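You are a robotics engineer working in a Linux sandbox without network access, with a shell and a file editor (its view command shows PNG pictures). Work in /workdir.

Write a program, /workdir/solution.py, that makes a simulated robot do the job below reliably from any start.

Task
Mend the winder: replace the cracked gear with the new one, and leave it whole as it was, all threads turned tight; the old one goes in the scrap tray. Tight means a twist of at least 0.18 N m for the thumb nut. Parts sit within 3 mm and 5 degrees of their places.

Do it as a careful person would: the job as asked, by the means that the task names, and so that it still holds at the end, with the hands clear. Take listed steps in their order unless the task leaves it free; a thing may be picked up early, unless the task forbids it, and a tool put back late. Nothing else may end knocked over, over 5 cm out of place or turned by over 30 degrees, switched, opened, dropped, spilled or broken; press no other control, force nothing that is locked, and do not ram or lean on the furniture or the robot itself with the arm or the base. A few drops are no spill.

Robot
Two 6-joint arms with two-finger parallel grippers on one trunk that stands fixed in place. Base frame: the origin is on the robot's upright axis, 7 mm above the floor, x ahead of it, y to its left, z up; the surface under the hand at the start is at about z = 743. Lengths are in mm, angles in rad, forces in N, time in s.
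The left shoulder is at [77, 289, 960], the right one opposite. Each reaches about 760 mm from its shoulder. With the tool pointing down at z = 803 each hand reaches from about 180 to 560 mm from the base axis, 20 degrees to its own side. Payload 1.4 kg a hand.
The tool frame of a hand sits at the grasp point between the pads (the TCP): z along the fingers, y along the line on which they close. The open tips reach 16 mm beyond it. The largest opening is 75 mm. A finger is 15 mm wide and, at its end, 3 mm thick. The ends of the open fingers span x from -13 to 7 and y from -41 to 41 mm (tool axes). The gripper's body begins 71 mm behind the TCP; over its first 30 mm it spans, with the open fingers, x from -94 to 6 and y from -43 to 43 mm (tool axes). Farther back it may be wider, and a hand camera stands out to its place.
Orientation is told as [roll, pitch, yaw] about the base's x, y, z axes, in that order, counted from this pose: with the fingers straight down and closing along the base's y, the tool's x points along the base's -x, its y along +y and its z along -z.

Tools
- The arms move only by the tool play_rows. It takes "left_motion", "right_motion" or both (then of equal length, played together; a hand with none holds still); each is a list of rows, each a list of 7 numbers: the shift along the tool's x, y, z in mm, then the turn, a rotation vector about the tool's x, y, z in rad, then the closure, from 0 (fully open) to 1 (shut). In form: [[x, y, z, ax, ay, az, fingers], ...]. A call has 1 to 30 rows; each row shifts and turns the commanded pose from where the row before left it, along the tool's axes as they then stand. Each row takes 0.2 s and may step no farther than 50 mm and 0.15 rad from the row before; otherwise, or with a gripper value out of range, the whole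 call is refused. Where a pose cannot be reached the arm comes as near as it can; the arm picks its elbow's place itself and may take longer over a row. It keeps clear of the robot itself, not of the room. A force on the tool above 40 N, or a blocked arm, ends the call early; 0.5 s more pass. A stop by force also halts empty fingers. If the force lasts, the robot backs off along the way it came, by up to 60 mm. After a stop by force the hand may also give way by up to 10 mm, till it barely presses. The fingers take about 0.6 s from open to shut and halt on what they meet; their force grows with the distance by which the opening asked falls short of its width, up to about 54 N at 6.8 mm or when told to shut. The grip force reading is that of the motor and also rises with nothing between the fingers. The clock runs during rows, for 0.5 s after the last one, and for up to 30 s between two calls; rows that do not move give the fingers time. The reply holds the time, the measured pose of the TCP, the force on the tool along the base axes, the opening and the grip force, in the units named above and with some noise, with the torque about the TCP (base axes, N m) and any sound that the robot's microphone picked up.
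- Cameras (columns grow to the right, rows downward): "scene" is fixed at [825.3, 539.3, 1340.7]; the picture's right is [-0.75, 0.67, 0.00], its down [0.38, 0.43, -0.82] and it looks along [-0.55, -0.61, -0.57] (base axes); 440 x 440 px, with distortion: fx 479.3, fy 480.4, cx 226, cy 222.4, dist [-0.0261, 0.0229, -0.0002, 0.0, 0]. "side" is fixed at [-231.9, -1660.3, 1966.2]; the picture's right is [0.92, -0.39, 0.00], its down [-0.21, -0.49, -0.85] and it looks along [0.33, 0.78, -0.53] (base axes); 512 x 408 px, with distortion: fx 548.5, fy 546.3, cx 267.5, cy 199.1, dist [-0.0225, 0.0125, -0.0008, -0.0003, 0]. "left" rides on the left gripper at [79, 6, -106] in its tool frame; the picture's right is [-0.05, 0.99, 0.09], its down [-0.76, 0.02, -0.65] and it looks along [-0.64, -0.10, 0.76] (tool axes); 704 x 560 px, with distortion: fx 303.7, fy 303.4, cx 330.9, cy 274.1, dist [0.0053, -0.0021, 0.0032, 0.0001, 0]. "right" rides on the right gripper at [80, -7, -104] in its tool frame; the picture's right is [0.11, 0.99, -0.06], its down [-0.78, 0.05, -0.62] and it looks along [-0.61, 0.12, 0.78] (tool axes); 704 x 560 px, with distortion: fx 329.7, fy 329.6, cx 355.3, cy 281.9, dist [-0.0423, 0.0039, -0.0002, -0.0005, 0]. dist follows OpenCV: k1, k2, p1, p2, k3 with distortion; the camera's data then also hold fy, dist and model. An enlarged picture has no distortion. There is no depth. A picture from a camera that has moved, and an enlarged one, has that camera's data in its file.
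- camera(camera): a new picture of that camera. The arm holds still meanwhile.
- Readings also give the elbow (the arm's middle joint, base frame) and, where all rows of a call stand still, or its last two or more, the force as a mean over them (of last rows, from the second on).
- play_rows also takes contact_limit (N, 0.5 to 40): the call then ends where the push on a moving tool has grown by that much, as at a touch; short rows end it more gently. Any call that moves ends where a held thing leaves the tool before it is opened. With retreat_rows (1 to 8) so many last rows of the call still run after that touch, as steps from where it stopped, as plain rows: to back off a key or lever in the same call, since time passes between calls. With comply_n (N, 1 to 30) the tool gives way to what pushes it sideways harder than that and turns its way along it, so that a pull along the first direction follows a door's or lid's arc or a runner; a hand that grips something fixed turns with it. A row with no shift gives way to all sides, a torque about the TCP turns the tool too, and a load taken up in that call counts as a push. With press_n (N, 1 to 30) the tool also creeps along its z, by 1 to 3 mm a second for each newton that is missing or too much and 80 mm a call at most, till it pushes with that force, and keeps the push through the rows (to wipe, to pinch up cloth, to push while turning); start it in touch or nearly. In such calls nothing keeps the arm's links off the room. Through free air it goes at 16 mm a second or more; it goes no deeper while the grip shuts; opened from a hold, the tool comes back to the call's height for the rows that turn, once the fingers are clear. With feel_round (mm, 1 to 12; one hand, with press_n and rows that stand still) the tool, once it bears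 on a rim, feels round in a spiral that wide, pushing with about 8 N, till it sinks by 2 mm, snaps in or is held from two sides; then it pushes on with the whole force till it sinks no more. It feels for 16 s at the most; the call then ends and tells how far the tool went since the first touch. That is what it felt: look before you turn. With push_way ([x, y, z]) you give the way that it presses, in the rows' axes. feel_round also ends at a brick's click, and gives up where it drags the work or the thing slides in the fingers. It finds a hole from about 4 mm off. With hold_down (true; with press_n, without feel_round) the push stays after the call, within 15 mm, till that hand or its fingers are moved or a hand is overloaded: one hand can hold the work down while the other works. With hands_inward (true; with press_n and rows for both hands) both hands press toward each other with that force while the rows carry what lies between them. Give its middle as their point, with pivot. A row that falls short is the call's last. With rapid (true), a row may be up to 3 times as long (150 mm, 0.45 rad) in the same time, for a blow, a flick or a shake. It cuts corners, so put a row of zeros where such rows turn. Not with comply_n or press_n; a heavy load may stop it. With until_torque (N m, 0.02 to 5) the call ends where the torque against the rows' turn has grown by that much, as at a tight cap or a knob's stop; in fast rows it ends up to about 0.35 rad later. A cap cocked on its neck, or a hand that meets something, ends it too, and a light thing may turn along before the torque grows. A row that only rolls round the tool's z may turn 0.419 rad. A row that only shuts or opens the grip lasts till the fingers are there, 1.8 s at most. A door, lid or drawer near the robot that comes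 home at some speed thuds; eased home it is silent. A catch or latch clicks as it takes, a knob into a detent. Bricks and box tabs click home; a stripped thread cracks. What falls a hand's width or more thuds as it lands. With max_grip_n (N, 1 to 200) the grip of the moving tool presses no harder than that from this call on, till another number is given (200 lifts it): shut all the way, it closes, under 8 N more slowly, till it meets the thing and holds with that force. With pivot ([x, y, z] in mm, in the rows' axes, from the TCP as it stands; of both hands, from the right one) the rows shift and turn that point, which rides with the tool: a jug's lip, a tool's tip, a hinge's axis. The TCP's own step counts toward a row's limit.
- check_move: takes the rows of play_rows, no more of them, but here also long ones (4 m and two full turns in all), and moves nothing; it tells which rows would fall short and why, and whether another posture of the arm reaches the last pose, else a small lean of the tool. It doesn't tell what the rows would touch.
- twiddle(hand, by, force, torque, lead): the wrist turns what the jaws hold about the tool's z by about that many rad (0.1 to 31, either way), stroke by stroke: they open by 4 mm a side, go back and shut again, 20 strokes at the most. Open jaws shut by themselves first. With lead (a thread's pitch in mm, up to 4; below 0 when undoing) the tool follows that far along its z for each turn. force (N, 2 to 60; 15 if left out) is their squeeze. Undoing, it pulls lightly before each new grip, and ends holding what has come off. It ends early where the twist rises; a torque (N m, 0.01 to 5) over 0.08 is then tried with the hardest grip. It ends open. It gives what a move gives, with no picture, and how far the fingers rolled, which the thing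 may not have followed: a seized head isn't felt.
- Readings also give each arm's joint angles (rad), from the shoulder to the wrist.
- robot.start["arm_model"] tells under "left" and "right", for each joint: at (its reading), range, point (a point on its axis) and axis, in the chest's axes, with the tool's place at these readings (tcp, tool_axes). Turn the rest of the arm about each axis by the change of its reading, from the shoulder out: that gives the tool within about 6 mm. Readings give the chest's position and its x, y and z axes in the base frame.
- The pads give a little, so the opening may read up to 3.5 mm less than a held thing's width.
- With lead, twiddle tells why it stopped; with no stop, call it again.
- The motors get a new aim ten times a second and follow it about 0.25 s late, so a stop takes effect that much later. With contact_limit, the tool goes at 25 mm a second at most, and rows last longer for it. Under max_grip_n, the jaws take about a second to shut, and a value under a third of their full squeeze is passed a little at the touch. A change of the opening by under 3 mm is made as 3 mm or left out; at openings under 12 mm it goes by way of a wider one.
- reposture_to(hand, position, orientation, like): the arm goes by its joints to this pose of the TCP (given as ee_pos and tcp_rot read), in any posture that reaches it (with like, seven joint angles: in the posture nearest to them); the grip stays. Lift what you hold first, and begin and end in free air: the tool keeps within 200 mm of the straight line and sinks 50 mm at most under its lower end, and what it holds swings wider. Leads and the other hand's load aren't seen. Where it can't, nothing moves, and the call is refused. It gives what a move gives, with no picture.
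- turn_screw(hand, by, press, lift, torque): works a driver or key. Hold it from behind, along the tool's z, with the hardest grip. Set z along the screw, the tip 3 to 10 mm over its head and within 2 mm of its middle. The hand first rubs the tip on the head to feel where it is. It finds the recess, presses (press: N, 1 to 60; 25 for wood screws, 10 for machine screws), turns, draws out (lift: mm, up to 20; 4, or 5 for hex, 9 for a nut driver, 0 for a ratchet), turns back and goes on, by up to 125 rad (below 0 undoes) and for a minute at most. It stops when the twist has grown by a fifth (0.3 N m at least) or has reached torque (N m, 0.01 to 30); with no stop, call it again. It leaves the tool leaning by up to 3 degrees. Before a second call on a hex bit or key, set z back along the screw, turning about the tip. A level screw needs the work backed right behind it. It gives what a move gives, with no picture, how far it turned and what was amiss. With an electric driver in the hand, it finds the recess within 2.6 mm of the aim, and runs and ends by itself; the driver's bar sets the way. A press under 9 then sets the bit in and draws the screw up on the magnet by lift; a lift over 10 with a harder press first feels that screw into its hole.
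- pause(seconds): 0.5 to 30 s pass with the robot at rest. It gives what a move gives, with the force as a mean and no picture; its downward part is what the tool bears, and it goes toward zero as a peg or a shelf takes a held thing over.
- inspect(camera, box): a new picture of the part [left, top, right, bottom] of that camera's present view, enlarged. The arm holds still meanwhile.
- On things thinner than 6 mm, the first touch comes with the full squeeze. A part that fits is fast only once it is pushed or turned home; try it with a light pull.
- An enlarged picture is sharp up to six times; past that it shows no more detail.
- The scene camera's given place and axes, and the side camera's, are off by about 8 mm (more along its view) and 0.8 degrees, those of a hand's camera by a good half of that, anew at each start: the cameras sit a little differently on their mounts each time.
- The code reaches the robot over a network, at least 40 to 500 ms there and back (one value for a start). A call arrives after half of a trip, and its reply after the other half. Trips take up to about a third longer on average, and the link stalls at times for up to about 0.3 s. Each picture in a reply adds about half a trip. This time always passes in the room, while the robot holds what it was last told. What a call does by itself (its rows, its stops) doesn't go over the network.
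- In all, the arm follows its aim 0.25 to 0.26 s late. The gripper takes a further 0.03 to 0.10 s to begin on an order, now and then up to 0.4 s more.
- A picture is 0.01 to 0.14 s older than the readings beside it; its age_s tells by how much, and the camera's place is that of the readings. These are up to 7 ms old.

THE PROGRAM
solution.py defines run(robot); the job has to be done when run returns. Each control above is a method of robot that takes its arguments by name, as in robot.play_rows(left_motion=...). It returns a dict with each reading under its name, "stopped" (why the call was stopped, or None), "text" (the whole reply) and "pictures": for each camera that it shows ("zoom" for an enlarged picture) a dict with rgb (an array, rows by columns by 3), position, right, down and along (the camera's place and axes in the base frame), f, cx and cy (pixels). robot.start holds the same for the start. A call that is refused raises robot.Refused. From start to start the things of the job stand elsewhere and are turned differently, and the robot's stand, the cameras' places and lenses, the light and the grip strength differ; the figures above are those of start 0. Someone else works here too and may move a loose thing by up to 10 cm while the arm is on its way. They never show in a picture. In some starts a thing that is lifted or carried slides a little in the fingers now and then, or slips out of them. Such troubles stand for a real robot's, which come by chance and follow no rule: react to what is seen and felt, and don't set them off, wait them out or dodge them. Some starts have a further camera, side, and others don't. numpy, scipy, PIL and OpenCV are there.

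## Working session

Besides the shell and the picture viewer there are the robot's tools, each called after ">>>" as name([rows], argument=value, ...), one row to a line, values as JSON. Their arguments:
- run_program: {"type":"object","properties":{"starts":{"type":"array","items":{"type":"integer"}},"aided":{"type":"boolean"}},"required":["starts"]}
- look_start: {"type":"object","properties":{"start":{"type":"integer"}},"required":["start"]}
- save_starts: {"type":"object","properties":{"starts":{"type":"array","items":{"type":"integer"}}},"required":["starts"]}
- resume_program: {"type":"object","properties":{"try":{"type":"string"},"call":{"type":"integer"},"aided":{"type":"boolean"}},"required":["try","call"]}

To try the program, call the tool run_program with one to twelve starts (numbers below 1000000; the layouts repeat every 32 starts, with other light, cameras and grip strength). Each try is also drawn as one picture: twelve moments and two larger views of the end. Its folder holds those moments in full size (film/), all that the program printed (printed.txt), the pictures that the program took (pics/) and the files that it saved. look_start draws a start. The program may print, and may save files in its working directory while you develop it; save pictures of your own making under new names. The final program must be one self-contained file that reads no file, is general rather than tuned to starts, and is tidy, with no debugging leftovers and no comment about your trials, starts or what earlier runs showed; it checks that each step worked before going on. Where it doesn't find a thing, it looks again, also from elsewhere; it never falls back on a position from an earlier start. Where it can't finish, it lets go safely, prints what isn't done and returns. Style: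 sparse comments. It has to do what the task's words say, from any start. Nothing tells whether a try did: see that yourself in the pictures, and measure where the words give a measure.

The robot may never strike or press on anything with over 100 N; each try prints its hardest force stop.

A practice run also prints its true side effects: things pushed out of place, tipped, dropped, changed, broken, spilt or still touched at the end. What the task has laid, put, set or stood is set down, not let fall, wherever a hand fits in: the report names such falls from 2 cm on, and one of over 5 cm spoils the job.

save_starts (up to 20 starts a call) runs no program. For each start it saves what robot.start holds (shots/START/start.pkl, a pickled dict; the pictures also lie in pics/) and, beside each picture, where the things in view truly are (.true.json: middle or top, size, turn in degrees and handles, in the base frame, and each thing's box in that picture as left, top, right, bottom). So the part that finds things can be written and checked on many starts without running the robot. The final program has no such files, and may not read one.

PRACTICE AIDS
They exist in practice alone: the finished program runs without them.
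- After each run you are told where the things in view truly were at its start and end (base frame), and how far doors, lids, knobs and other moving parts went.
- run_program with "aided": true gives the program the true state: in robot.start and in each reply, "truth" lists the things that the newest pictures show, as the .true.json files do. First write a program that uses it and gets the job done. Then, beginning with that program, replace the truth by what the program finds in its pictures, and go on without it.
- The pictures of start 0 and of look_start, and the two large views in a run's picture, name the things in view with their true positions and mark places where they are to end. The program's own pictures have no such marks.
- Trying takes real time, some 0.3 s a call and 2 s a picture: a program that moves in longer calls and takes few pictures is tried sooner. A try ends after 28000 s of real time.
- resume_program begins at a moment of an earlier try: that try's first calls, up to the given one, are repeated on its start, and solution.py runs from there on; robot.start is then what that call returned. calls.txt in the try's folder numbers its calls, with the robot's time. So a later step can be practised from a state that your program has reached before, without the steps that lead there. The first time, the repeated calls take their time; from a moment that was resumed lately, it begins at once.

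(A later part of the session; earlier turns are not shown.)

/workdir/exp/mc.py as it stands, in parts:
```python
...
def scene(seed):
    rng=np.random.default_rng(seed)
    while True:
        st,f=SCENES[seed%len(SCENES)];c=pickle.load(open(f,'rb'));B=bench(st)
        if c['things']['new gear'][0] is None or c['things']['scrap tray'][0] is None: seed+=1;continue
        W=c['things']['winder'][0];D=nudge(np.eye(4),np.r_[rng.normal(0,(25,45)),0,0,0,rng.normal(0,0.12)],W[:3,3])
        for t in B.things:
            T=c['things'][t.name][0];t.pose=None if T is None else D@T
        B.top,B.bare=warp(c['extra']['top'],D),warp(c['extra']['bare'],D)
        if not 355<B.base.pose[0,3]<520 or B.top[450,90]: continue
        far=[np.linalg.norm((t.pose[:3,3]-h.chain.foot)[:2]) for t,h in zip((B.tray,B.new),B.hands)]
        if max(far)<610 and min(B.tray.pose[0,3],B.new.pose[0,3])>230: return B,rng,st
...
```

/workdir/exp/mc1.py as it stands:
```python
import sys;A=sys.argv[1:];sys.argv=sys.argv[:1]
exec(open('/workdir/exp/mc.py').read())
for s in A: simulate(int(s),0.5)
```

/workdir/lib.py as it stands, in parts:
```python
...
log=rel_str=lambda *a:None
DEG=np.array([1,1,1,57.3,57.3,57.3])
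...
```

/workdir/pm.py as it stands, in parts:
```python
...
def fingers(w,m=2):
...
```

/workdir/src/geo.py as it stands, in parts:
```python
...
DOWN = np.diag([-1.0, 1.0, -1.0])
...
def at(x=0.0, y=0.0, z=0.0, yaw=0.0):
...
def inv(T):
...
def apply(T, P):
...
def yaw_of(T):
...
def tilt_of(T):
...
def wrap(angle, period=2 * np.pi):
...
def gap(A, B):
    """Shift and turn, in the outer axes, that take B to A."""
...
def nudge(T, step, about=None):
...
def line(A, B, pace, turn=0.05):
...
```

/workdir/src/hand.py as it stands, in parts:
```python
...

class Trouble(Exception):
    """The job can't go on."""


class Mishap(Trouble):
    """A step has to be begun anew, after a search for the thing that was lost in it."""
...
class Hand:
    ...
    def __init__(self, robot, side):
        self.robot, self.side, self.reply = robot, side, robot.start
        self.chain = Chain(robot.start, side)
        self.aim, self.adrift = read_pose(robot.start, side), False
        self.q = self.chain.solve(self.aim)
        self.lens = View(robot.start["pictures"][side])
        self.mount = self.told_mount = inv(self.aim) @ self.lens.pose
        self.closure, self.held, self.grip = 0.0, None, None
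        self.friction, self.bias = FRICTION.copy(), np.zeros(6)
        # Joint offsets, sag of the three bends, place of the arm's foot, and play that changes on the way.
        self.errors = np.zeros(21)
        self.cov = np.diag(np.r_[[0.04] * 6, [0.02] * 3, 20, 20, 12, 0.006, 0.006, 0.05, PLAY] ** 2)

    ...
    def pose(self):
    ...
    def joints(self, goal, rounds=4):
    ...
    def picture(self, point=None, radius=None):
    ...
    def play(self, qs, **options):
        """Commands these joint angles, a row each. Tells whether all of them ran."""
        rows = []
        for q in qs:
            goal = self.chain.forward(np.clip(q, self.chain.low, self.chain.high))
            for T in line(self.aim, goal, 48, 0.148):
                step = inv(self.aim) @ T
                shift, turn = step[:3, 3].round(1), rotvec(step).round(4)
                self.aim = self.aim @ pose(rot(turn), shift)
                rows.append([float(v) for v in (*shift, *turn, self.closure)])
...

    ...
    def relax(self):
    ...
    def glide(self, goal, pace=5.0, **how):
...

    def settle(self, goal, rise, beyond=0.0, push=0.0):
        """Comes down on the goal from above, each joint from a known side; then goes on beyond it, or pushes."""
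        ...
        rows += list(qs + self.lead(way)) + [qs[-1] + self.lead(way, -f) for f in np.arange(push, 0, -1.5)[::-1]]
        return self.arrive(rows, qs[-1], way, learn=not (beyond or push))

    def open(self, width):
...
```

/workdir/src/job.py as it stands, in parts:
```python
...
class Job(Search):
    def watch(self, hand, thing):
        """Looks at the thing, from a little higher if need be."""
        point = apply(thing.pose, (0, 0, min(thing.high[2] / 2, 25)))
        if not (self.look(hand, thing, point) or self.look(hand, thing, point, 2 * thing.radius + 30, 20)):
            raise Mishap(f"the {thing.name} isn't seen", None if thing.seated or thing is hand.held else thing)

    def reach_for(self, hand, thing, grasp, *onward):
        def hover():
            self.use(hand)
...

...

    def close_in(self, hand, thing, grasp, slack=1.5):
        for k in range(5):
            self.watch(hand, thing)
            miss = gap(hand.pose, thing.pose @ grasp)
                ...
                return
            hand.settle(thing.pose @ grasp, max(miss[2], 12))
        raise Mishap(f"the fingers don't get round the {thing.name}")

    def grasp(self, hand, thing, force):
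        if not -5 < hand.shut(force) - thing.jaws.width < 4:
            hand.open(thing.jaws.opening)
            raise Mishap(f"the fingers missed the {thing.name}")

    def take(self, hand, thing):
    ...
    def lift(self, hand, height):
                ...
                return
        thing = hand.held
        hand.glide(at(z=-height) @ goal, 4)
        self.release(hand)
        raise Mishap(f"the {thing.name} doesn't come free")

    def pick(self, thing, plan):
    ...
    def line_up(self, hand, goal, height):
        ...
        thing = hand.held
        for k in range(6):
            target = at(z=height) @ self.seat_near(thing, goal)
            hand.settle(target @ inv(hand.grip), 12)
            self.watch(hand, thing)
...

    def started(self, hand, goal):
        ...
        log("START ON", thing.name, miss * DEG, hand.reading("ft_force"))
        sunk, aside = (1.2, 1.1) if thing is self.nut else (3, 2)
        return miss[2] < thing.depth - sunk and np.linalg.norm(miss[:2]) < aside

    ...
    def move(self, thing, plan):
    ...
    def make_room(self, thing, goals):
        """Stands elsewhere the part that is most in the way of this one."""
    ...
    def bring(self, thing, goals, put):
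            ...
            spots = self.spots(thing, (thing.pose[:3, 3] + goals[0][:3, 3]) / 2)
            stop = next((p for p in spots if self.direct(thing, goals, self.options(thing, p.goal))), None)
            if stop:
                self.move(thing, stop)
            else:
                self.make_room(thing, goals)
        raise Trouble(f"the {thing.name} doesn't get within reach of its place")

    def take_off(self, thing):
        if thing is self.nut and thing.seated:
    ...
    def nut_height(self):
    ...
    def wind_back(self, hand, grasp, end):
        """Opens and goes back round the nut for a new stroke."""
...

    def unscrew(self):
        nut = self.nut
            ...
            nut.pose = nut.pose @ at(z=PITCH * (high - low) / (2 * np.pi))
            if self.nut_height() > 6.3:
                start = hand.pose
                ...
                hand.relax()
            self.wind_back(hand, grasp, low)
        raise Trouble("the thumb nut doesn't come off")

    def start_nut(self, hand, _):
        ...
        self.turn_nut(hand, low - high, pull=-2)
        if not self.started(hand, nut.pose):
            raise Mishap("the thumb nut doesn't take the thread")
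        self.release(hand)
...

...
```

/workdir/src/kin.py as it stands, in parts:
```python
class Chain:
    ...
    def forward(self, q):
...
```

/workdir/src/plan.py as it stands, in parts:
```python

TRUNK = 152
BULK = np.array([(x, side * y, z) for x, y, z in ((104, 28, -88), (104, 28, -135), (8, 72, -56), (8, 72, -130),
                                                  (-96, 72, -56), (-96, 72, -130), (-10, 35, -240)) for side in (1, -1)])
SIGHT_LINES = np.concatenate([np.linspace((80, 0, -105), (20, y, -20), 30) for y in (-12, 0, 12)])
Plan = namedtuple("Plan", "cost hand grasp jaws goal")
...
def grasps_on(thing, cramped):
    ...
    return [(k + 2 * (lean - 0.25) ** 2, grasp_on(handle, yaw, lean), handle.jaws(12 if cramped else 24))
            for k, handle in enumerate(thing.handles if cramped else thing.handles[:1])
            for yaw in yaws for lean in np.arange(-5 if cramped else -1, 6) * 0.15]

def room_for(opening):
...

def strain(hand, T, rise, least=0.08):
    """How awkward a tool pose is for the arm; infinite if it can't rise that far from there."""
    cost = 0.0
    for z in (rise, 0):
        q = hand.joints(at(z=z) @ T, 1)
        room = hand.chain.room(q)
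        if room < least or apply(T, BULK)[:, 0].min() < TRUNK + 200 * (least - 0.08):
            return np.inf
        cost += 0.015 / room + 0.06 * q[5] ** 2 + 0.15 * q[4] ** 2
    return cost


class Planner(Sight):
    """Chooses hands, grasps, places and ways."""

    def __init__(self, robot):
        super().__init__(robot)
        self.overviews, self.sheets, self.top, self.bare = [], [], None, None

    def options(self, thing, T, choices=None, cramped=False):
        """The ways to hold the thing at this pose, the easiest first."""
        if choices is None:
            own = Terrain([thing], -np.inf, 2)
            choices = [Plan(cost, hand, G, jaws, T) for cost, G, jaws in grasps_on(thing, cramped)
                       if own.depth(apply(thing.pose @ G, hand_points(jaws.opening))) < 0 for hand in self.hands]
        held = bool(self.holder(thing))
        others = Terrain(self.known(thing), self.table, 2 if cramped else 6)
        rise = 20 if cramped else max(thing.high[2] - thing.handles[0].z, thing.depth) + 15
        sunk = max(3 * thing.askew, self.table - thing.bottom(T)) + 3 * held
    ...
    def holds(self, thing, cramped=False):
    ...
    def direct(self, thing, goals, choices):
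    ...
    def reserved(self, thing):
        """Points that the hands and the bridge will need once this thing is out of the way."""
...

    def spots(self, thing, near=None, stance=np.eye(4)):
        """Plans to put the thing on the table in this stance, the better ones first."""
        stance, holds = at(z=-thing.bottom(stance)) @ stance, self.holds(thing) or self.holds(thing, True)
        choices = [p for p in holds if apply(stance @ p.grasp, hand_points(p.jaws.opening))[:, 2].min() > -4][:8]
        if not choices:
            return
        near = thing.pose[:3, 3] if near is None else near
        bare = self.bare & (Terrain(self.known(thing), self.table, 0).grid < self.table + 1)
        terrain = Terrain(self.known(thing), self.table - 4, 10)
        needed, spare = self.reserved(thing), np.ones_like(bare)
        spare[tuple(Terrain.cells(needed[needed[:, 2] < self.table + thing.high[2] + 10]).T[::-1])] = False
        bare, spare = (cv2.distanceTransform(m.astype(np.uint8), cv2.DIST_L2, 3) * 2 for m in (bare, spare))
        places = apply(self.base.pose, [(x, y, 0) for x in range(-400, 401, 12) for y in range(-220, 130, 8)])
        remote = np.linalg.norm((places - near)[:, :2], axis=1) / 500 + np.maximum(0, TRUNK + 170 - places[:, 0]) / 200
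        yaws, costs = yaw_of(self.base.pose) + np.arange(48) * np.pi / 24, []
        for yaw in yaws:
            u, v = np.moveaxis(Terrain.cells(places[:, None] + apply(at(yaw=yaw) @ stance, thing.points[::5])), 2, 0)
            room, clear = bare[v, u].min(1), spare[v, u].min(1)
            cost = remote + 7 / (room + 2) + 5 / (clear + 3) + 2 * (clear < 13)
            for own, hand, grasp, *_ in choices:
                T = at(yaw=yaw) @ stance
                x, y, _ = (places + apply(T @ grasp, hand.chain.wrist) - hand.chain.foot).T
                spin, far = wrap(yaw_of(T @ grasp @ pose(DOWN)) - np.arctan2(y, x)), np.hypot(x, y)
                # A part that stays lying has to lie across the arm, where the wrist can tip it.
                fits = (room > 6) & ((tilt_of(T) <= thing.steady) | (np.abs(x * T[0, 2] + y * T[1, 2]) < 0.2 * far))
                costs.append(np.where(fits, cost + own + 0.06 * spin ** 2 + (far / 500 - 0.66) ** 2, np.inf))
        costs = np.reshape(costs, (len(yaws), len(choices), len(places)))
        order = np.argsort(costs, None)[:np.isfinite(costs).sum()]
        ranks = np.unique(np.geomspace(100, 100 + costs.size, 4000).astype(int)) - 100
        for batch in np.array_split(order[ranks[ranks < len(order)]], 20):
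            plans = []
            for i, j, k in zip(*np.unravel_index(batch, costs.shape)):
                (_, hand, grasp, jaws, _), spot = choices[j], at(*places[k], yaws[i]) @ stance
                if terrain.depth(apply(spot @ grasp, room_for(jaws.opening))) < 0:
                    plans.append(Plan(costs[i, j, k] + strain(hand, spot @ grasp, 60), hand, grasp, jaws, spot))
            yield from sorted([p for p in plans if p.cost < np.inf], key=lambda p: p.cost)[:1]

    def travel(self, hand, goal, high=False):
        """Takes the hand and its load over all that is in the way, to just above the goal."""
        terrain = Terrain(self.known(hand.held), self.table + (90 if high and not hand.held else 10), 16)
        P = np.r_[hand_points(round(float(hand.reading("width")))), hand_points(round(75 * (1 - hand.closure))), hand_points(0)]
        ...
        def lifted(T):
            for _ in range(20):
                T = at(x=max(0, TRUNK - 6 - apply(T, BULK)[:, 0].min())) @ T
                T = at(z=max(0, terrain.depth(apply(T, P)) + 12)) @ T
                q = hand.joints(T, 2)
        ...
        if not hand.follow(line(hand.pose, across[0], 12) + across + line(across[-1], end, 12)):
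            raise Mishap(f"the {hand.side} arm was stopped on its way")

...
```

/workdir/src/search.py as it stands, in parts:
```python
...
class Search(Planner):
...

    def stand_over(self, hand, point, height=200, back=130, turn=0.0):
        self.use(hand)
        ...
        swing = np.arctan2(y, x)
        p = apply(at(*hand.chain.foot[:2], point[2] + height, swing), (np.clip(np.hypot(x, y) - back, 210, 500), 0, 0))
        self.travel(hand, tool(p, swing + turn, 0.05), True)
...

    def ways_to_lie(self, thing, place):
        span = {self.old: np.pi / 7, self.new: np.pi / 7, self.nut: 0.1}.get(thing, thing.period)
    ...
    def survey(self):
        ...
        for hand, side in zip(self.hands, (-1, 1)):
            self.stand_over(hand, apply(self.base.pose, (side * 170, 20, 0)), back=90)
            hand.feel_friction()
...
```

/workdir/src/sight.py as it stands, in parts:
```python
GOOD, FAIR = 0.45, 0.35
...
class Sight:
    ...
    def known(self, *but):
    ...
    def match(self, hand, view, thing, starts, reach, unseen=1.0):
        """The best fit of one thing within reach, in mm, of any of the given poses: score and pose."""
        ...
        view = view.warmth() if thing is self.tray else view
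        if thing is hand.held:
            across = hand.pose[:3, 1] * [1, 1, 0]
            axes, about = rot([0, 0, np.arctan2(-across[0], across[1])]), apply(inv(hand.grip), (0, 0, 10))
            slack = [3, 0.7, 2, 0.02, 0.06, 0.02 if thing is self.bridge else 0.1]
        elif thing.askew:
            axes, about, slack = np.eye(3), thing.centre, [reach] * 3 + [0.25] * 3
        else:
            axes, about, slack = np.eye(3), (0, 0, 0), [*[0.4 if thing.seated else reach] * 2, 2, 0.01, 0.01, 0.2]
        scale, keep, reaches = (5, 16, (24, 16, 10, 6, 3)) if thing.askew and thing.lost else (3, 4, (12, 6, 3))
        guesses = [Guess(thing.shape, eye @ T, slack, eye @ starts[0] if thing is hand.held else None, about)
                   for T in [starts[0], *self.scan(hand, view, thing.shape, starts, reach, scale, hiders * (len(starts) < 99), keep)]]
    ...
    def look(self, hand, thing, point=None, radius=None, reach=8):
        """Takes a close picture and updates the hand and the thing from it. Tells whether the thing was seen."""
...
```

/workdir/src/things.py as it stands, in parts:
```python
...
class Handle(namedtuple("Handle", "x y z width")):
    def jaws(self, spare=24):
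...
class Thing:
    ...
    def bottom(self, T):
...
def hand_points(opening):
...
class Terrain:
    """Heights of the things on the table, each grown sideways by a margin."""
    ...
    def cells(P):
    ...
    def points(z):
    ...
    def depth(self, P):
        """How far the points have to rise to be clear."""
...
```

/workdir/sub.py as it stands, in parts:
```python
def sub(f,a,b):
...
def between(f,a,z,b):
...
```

```bash
cd /workdir
cat > /tmp/e.py <<'E'
from sub import *
f='src/plan.py'
between(f,'TRUNK = 152','SIGHT_LINES =','')
between(f,'def strain(','class Planner','''def strain(hand, T, rise, least=0.08):
    """How awkward a tool pose is for the arm; infinite if it can't rise that far from there."""
    cost = 0.0
    for z in (rise, 0):
        q = hand.joints(at(z=z) @ T, 1)
        room = hand.chain.room(q)
        if room < least:
            return np.inf
        cost += 0.015 / room + 0.06 * q[5] ** 2 + 0.15 * q[4] ** 2
    ahead = clearance(hand.chain.forward(q))
    return cost + 2 / ahead + sum(alike(T, B) for B in hand.balked) if ahead > 80 * least else np.inf


def alike(A, B):
    return np.linalg.norm(gap(A, B) / ([28] * 3 + [0.29] * 3)) < 1


def varied(plans, count=5):
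    """The first few plans for each hand whose grasps differ."""
    kept = []
    for plan in plans:
        grasps = [p.grasp for p in kept if p.hand is plan.hand]
        if len(grasps) < count and not any(alike(plan.grasp, G) for G in grasps):
            kept.append(plan)
    return kept


''')
sub(f,'enumerate(thing.handles if cramped else thing.handles[:1])','enumerate(thing.handles if cramped else thing.handles[:1 if thing.neck else 3])')
between(f,'    def spots(','    def travel(','''    def spots(self, thing, near=None, stance=np.eye(4)):
        """Plans to put the thing on the table in this stance, the better ones first."""
        stance = at(z=-thing.bottom(stance)) @ stance
        for cramped, margin in ((False, 6), (True, 6), (True, 0)):
            choices = varied(p for p in self.holds(thing, cramped)
                             if apply(stance @ p.grasp, hand_points(p.jaws.opening))[:, 2].min() > -4)
            terrain = Terrain(self.known(thing), self.table - 4, margin + 4)
            for batch in self.rank_spots(thing, choices, near, stance, margin) if choices else ():
                plans = [p._replace(cost=p.cost + strain(p.hand, p.goal @ p.grasp, 60)) for p in batch
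                         if terrain.depth(apply(p.goal @ p.grasp, room_for(p.jaws.opening))) < 0]
                yield from sorted([p for p in plans if p.cost < np.inf], key=lambda p: p.cost)[:1]

    def rank_spots(self, thing, choices, near, stance, margin):
        """Batches of rough plans for places where the thing fits, ever sparser as they get worse."""
        bare = self.bare & (Terrain(self.known(thing), self.table, 0).grid < self.table + 1)
        needed, spare = self.reserved(thing), np.ones_like(bare)
        spare[tuple(Terrain.cells(needed[needed[:, 2] < self.table + thing.high[2] + 10]).T[::-1])] = False
        bare, spare = (cv2.distanceTransform(m.astype(np.uint8), cv2.DIST_L2, 3) * 2 for m in (bare, spare))
        places = apply(self.base.pose, [(x, y, 0) for x in range(-400, 401, 12) for y in range(-220, 130, 6)])
        remote = np.linalg.norm((places - (thing.middle if near is None else near))[:, :2], axis=1) / 500
        remote += np.maximum(0, TRUNK + 165 - places[:, 0]) / 200
        stances, costs = [at(yaw=yaw_of(self.base.pose) + k * np.pi / 24) @ stance for k in range(48)], []
        for T in stances:
            u, v = np.moveaxis(Terrain.cells(places[:, None] + apply(T, thing.points[::5])), 2, 0)
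            room, clear = bare[v, u].min(1), spare[v, u].min(1)
            cost = remote + 7 / (room + 2) + 5 / (clear + 3) + 2 * (clear < 13)
            for own, hand, grasp, *_ in choices:
                x, y, _ = (places + apply(T @ grasp, hand.chain.wrist) - hand.chain.foot).T
                spin, far = wrap(yaw_of(T @ grasp @ pose(DOWN)) - np.arctan2(y, x)), np.hypot(x, y)
                # A part that stays lying has to lie across the arm, where the wrist can tip it.
                across = (tilt_of(T) <= thing.steady) | (np.abs(x * T[0, 2] + y * T[1, 2]) < 0.2 * far)
                fits = across & (room > margin) & (np.abs(spin) < 2.3) & (places[:, 0] + clearance(T @ grasp) > -25)
                costs.append(np.where(fits, cost + own + 0.06 * spin ** 2 + (far / 500 - 0.66) ** 2, np.inf))
        costs = np.reshape(costs, (len(stances), len(choices), len(places)))
        order = np.argsort(costs, None)[:np.isfinite(costs).sum()]
        ranks = np.unique(np.geomspace(100, 100 + costs.size, 4000).astype(int)) - 100
        for batch in np.array_split(order[ranks[ranks < len(order)]], 20):
            yield [choices[j]._replace(cost=costs[i, j, k], goal=at(*places[k]) @ stances[i])
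                   for i, j, k in zip(*np.unravel_index(batch, costs.shape))]

''')
sub(f,'''                T = at(x=max(0, TRUNK - 6 - apply(T, BULK)[:, 0].min())) @ T
''','''                T = at(x=max(0, -clearance(hand.chain.forward(hand.joints(T, 1))))) @ T
''')
sub(f,'''            raise Mishap(f"the {hand.side} arm was stopped''','''            hand.balked.append(goal)
            raise Mishap(f"the {hand.side} arm was stopped''')
f='src/hand.py'
sub(f,'''

class Trouble(''','''TRUNK = 158
BULK = np.array([(x, side * y, z) for x, y, z in ((104, 28, -88), (104, 28, -135), (8, 72, -56), (8, 72, -130),
                                                  (-96, 72, -56), (-96, 72, -130), (-10, 35, -240)) for side in (1, -1)])


def clearance(T):
    """How far a hand at this pose is ahead of the robot's body."""
    return apply(T, BULK)[:, 0].min() - TRUNK


class Trouble(''')
sub(f,'self.closure, self.held, self.grip = 0.0, None, None','self.closure, self.held, self.grip, self.balked = 0.0, None, None, []')
sub(f,'for T in line(self.aim, goal, 48, 0.148):','for T in line(self.aim, at(x=max(0, -clearance(goal))) @ goal, 48, 0.148):')
sub(f,'def settle(self, goal, rise, beyond=0.0, push=0.0):','def settle(self, goal, rise, beyond=0.0, push=0.0, learn=False):')
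sub(f,'learn=not (beyond or push))','learn)')
f='src/job.py'
sub(f,'''        for k in range(5):
            self.watch''','''        for k in range(6):
            self.watch''')
sub(f,'''max(miss[2], 12))
''','''max(miss[2], 12), learn=True)
        hand.balked.append(thing.pose @ grasp)
''')
sub(f,'''            hand.open(thing.jaws.opening)
            raise Mishap(f"the fingers missed''','''            hand.open(thing.jaws.opening)
            hand.balked.append(hand.pose)
            raise Mishap(f"the fingers missed''')
sub(f,'''        thing = hand.held
        for k in range(6):
            target''','''        thing, free = hand.held, height > hand.held.depth
        for k in range(6 if free else 3):
            target''')
sub(f,'hand.settle(target @ inv(hand.grip), 12)','hand.settle(target @ inv(hand.grip), 12 if free else 3, learn=free)')
between(f,'''        """Looks at the thing, from a little''','''    def reach_for''','''        point = apply(thing.pose, (0, 0, min(thing.high[2] / 2, 25)))
        if not (self.look(hand, thing, point) or self.look(hand, thing, point, 2 * thing.radius + 30, 20)
                or thing is hand.held and self.spot_in_hand(hand)):
            raise Mishap(f"the {thing.name} isn't seen", None if thing.seated or thing is hand.held else thing)

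''')
sub(f,'(1.2, 1.1) if thing is self.nut','(0.3, 1.6) if thing is self.nut')
between(f,'''            stop = next((p for p in spots''','''        raise Trouble(f"the {thing.name} doesn't get within''','''            stop = next((p for p in spots if self.direct(thing, goals, self.options(thing, p.goal))), None)
            if stop:
                self.move(thing, stop)
            elif plan := self.direct(thing, goals, self.holds(thing, True)):
                self.pick(thing, plan)
            else:
                self.make_room(thing, goals)
''')
between(f,'''            if self.nut_height() > 6.3:''','''            self.wind_back(hand, grasp, low)''','''            hand.grip = inv(hand.pose) @ nut.pose
            if self.nut_height() > 6.3 and self.comes_off(hand):
                hand.held, nut.seated = nut, False
                hand.glide(at(z=14) @ hand.pose, 4)
                return self.watch(hand, nut)
''')
sub(f,'''    def unscrew(''','''    def comes_off(self, hand):
        """Tries the thumb nut with a light pull."""
        start = hand.pose
        hand.glide(at(z=12) @ start, 4)
        log("pull", gap(hand.pose, start) * DEG)
        off = gap(hand.pose, start)[2] > 4
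        hand.relax()
        return off

    def unscrew(''')
sub(f,'''        if not self.started(hand, nut.pose):
''','''        if not self.started(hand, nut.pose) or self.nut_height() > 7.3 and self.comes_off(hand):
''')
f='src/sight.py'
sub(f,'''        if thing is hand.held:
            across''','''        firm = thing is hand.held and len(starts) == 1
        if firm:
            across''')
sub(f,'''        elif thing.askew:
''','''        elif thing.askew or thing is hand.held:
''')
sub(f,'if thing.askew and thing.lost else (3, 4','if slack[3] > 0.2 and len(starts) > 1 else (3, 4')
sub(f,'eye @ starts[0] if thing is hand.held else None','eye @ starts[0] if firm else None')
f='src/search.py'
sub(f,'''    def ways_to_lie(''','''    def spot_in_hand(self, hand):
        """Finds a part that has slid far in the fingers."""
        thing, pad = hand.held, apply(hand.pose, (0, 0, 10))
        view = hand.picture(thing.middle - (0, 0, 10), thing.radius + 35)
        slid = [nudge(at(z=-down) @ thing.pose, np.r_[0, 0, 0, turn * hand.pose[:3, 1]], pad)
                for down in np.arange(0, thing.high[2] / 2, 7) for turn in np.arange(-6, 7) * 0.12]
        score, T = self.match(hand, view, thing, slid, 15, 0.3)
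        log("IN HAND", score, gap(T, thing.pose) * DEG)
        if score > FAIR:
            thing.pose, hand.grip = T, inv(hand.pose) @ T
        return score > FAIR and self.look(hand, thing)

    def ways_to_lie(''')
sub(f,'back=130, turn=0.0):','back=130, turn=0.0, reach=500):')
sub(f,'- back, 210, 500)','- back, 210, reach)')
sub(f,'back=90)','back=90, reach=440)')
sub('exp/mc.py','''        B.top,B.bare=''','''        for h,x in zip(B.hands,c['hands']): h.errors=x['errors']
        B.top,B.bare=''')
E
./py /tmp/e.py; grep -n "scale, keep" -B12 -A12 src/sight.py | head -40
```

```text
144-        eye = inv(hand.camera)
145-        hiders = self.hiders(hand, self.leaflet, thing)
146-        view = view.warmth() if thing is self.tray else view
147-        firm = thing is hand.held and len(starts) == 1
148-        if firm:
149-            across = hand.pose[:3, 1] * [1, 1, 0]
150-            axes, about = rot([0, 0, np.arctan2(-across[0], across[1])]), apply(inv(hand.grip), (0, 0, 10))
151-            slack = [3, 0.7, 2, 0.02, 0.06, 0.02 if thing is self.bridge else 0.1]
152-        elif thing.askew or thing is hand.held:
153-            axes, about, slack = np.eye(3), thing.centre, [reach] * 3 + [0.25] * 3
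154-        else:
155-            axes, about, slack = np.eye(3), (0, 0, 0), [*[0.4 if thing.seated else reach] * 2, 2, 0.01, 0.01, 0.2]
156:        scale, keep, reaches = (5, 16, (24, 16, 10, 6, 3)) if slack[3] > 0.2 and len(starts) > 1 else (3, 4, (12, 6, 3))
157-        guesses = [Guess(thing.shape, eye @ T, slack, eye @ starts[0] if firm else None, about)
158-                   for T in [starts[0], *self.scan(hand, view, thing.shape, starts, reach, scale, hiders * (len(starts) < 99), keep)]]
159-        for guess in guesses:
160-            refine(view, [guess], eye[:3, :3] @ axes, hiders, reaches=reaches)
161-        scores = [np.sqrt(g.score * g.weakest(unseen)) * g.count / (g.count + 10) for g in guesses]
162-        if thing.askew and thing is not hand.held:
163-            scores = [s * (thing.bottom(hand.camera @ g.pose) > self.table - 9) for s, g in zip(scores, guesses)]
164-        return max(scores), hand.camera @ guesses[np.argmax(scores)].pose
165-
166-    def look(self, hand, thing, point=None, radius=None, reach=8):
167-        """Takes a close picture and updates the hand and the thing from it. Tells whether the thing was seen."""
168-        point = thing.middle if point is None else point
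```

```bash
cd /workdir && wc -l src/*.py && cat build.sh
```

```text
   82 src/dev.py
   80 src/geo.py
  203 src/hand.py
  418 src/job.py
   59 src/kin.py
   77 src/mesh.py
  214 src/plan.py
  261 src/search.py
   75 src/shapes.py
  185 src/sight.py
   80 src/things.py
  197 src/view.py
 1931 total
#!/bin/bash
# build.sh            -> final program;  build.sh exp/x.py -> dev build with that run()
cd /workdir/src
cat geo.py kin.py mesh.py view.py shapes.py hand.py things.py sight.py plan.py search.py job.py > ../solution.py
cd ..
if [ -n "$1" ]; then cat src/dev.py "$@" >> solution.py; fi
python3 -m py_compile solution.py && wc -l solution.py
```

```bash
cd /workdir && cat src/hand.py
```

```text
FRICTION = np.array([6, 26, 19, 18, 20, 13]) * 1e-3
STIFFNESS = np.array([80, 80, 80, 10, 10, 5]) * 1e3
PLAY = np.array([4, 2, 2, 3, 3, 2]) * 1e-3
TRUNK = 158
BULK = np.array([(x, side * y, z) for x, y, z in ((104, 28, -88), (104, 28, -135), (8, 72, -56), (8, 72, -130),
                                                  (-96, 72, -56), (-96, 72, -130), (-10, 35, -240)) for side in (1, -1)])


def clearance(T):
    """How far a hand at this pose is ahead of the robot's body."""
    return apply(T, BULK)[:, 0].min() - TRUNK


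class Trouble(Exception):
    """The job can't go on."""


class Mishap(Trouble):
    """A step has to be begun anew, after a search for the thing that was lost in it."""

    def __init__(self, text, lost=None):
        super().__init__(text)
        if lost:
            lost.lost = True


class Hand:
    """An arm that learns its own friction and, from pictures, how far its readings are off."""

    def __init__(self, robot, side):
        self.robot, self.side, self.reply = robot, side, robot.start
        self.chain = Chain(robot.start, side)
        self.aim, self.adrift = read_pose(robot.start, side), False
        self.q = self.chain.solve(self.aim)
        self.lens = View(robot.start["pictures"][side])
        self.mount = self.told_mount = inv(self.aim) @ self.lens.pose
        self.closure, self.held, self.grip, self.balked = 0.0, None, None, []
        self.friction, self.bias = FRICTION.copy(), np.zeros(6)
        # Joint offsets, sag of the three bends, place of the arm's foot, and play that changes on the way.
        self.errors = np.zeros(21)
        self.cov = np.diag(np.r_[[0.04] * 6, [0.02] * 3, 20, 20, 12, 0.006, 0.006, 0.05, PLAY] ** 2)

    def reading(self, name):
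        return np.array(self.reply[f"{self.side}_{name}"])

    def model(self, q, errors):
        frames = self.chain.frames(q)
        weight = apply(frames[-1], self.chain.wrist)
        levers = np.array([(weight - T[:3, 3]) @ frames[0][:3, 0] for T in frames[1:4]]) / 400
        bent = q + errors[:6] + errors[15:] + np.r_[0, errors[6:9] * levers, 0, 0]
        return nudge(self.chain.forward(bent), errors[9:15], self.chain.foot)

    @property
    def pose(self):
        return self.model(self.q, self.errors)

    @property
    def camera(self):
        return self.pose @ self.mount

    def joints(self, goal, rounds=4):
        q = self.chain.solve(goal)
        for _ in range(rounds):
            q = self.chain.solve(goal @ inv(self.model(q, self.errors)) @ self.chain.forward(q))
        return q

    def slopes(self, arm):
        now = self.pose @ arm
        return np.array([gap(self.model(self.q, self.errors + d) @ arm, now) for d in 1e-4 * np.eye(21)]).T / 1e-4

    def doubt(self, point):
        J = self.slopes(inv(self.pose) @ pose(p=point))
        return np.sqrt(np.diag(J @ self.cov @ J.T))

    def calibrate(self, seen, point, spread):
        arm, prior = inv(seen) @ pose(p=point), self.errors
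        self.cov[15:, 15:] += np.diag(PLAY ** 2 / 4)
        for _ in range(2):
            J = self.slopes(arm)
            gain = self.cov @ J.T @ np.linalg.inv(J @ self.cov @ J.T + np.diag(spread ** 2))
            self.errors = prior + gain @ (gap(seen @ arm, self.pose @ arm) + J @ (self.errors - prior))
        self.cov -= gain @ J @ self.cov

    def loosen(self, point, shift, turn):
        """Allows for the winder having crept about this point."""
        x, y, _ = self.chain.foot - point
        ways = np.zeros((3, 21))
        ways[:, [9, 10, 14]] = [[shift, 0, 0], [0, shift, 0], [-y * turn, x * turn, turn]]
        self.cov += ways.T @ ways

    def moved_to(self, reading):
        q = self.chain.solve(reading)
        kept = np.exp(-np.sum((q - self.q) ** 2) / 0.15)
        fade = np.r_[np.ones(15), np.full(6, kept)]
        self.q, self.errors, self.cov = q, self.errors * fade, self.cov * np.outer(fade, fade)
        self.cov[15:, 15:] += np.diag(PLAY ** 2 * (1 - kept ** 2))
        if self.held:
            self.held.pose = self.pose @ self.grip

    def call(self, control, **arguments):
        self.reply = getattr(self.robot, control)(**arguments)
        self.moved_to(read_pose(self.reply, self.side))

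    def picture(self, point=None, radius=None):
        if point is None:
            view = View(self.robot.camera(camera=self.side)["pictures"][self.side])
        else:
            p, size = apply(inv(self.camera), point), self.lens.size
            scale = self.lens.f / max(p[2], 30)
            half = size / 2 * np.clip(2 * radius * scale / size[1], 1 / 6, 1)
            middle = np.clip(p[:2] * scale + self.lens.c, half, size - half)
            box = [int(v) for v in (*(middle - half), *(middle + half))]
            view = View(self.robot.inspect(camera=self.side, box=box)["pictures"]["zoom"])
        self.moved_to(view.pose @ inv(self.told_mount))
        return view

    def play(self, qs, **options):
        """Commands these joint angles, a row each. Tells whether all of them ran."""
        rows = []
        for q in qs:
            goal = self.chain.forward(np.clip(q, self.chain.low, self.chain.high))
            for T in line(self.aim, at(x=max(0, -clearance(goal))) @ goal, 48, 0.148):
                step = inv(self.aim) @ T
                shift, turn = step[:3, 3].round(1), rotvec(step).round(4)
                self.aim = self.aim @ pose(rot(turn), shift)
                rows.append([float(v) for v in (*shift, *turn, self.closure)])
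        for k in range(0, len(rows), 30):
            self.call("play_rows", **{self.side + "_motion": rows[k:k + 30]}, **options)
            stopped = self.reply["stopped"] or "out of reach" in self.reply["text"]
            if stopped:
                self.aim, self.adrift = read_pose(self.reply, self.side), True
            if self.held and self.reading("width") < self.held.jaws.width - 9:
                thing, self.held = self.held, None
                thing.askew = True
                raise Mishap(f"the {thing.name} slipped from the fingers", thing)
            if stopped:
                return False
        return True

    def regain_aim(self):
        """After a stop the commanded pose is known only roughly; a move to a stated pose fixes it."""
        self.aim, self.adrift = read_pose(self.reply, self.side), False
        self.call("reposture_to", hand=self.side, position=self.reading("ee_pos").tolist(),
                  orientation=self.reading("tcp_rot").tolist(), like=self.reading("joint angles").tolist())

    def lead(self, way, pull=0.0):
        """How far the command has to lead the joints for them to move that way, pulling up with this force."""
        pull += self.held.weight if self.held else 0
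        return self.bias + way * self.friction + self.chain.jacobian(self.q)[2] * pull / STIFFNESS

    def feel_friction(self):
        middle, down, lags = self.q, np.array([1, 1, 1, -1, 1, 1]), []
        for way in (down, -down) * 2:
            path = np.linspace(self.q + way * self.friction, middle + way * (self.friction + 0.035), 9)
            self.play([*path, path[-1]])
            lags.append(path[-1] - self.q)
        self.bias = np.mean(lags, 0)
        self.friction = np.mean(np.abs(lags - self.bias), 0)
        self.relax()

    def relax(self):
        return self.play([self.q + self.bias])

    def arrive(self, rows, q, way, learn=False, **options):
        """Plays the rows, then eases off. In free air, what is missing corrects the friction's figures."""
        done = self.play(rows + [rows[-1]] * 2 + [q + self.lead(0)] * 2, **options)
        if done and learn:
            short = np.clip(q - self.q, -0.012, 0.012) * (np.abs(way) == 1)
            self.bias = self.bias + 0.35 * short
            self.friction = np.clip(self.friction + 0.35 * way * short, 0.3 * FRICTION, 2.5 * FRICTION)
        return done

    def follow(self, poses, pull=0.0, **options):
        """Moves through the poses, each joint's command leading by what its friction holds it back."""
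        qs = np.array([self.q] + [self.joints(T) for T in poses])
        k = np.arange(len(poses))
        ways = np.clip((qs[np.minimum(k + 2, len(poses))] - qs[np.maximum(k - 1, 0)]) / 0.006, -1, 1)
        return self.arrive(list(qs[1:] + self.lead(ways, pull)), qs[-1], ways[-1], **options)

    def glide(self, goal, pace=5.0, **how):
        return self.follow(line(self.pose, goal, pace), **how)

    def settle(self, goal, rise, beyond=0.0, push=0.0, learn=False):
        """Comes down on the goal from above, each joint from a known side; then goes on beyond it, or pushes."""
        q, top = self.joints(goal), self.joints(at(z=rise) @ goal)
        way = np.where(q - self.joints(at(z=8) @ goal) < -0.002, -1, 1)
        slack = way * np.maximum(0, 0.014 - way * (q - top))
        rows = [self.q + (top - self.q) * k + self.lead(np.clip((top - self.q) / 0.006, -1, 1)) for k in (0.5, 1)]
        rows += [top - slack + self.lead(-way)] * 2 + [top - slack + self.lead(way)]
        qs = [self.joints(at(z=z) @ goal) for z in np.linspace(rise, -beyond, int((rise + beyond) / 4) + 2)]
        rows += list(qs + self.lead(way)) + [qs[-1] + self.lead(way, -f) for f in np.arange(push, 0, -1.5)[::-1]]
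        return self.arrive(rows, qs[-1], way, learn)

    def open(self, width):
        self.closure = float(np.clip(1 - width / 75, 0, 1))
        self.play([self.q + self.bias] * 3)

    def shut(self, force):
        self.closure = 1.0
        self.play([self.q + self.bias] * 7, max_grip_n=force)
        return float(self.reading("width"))
```

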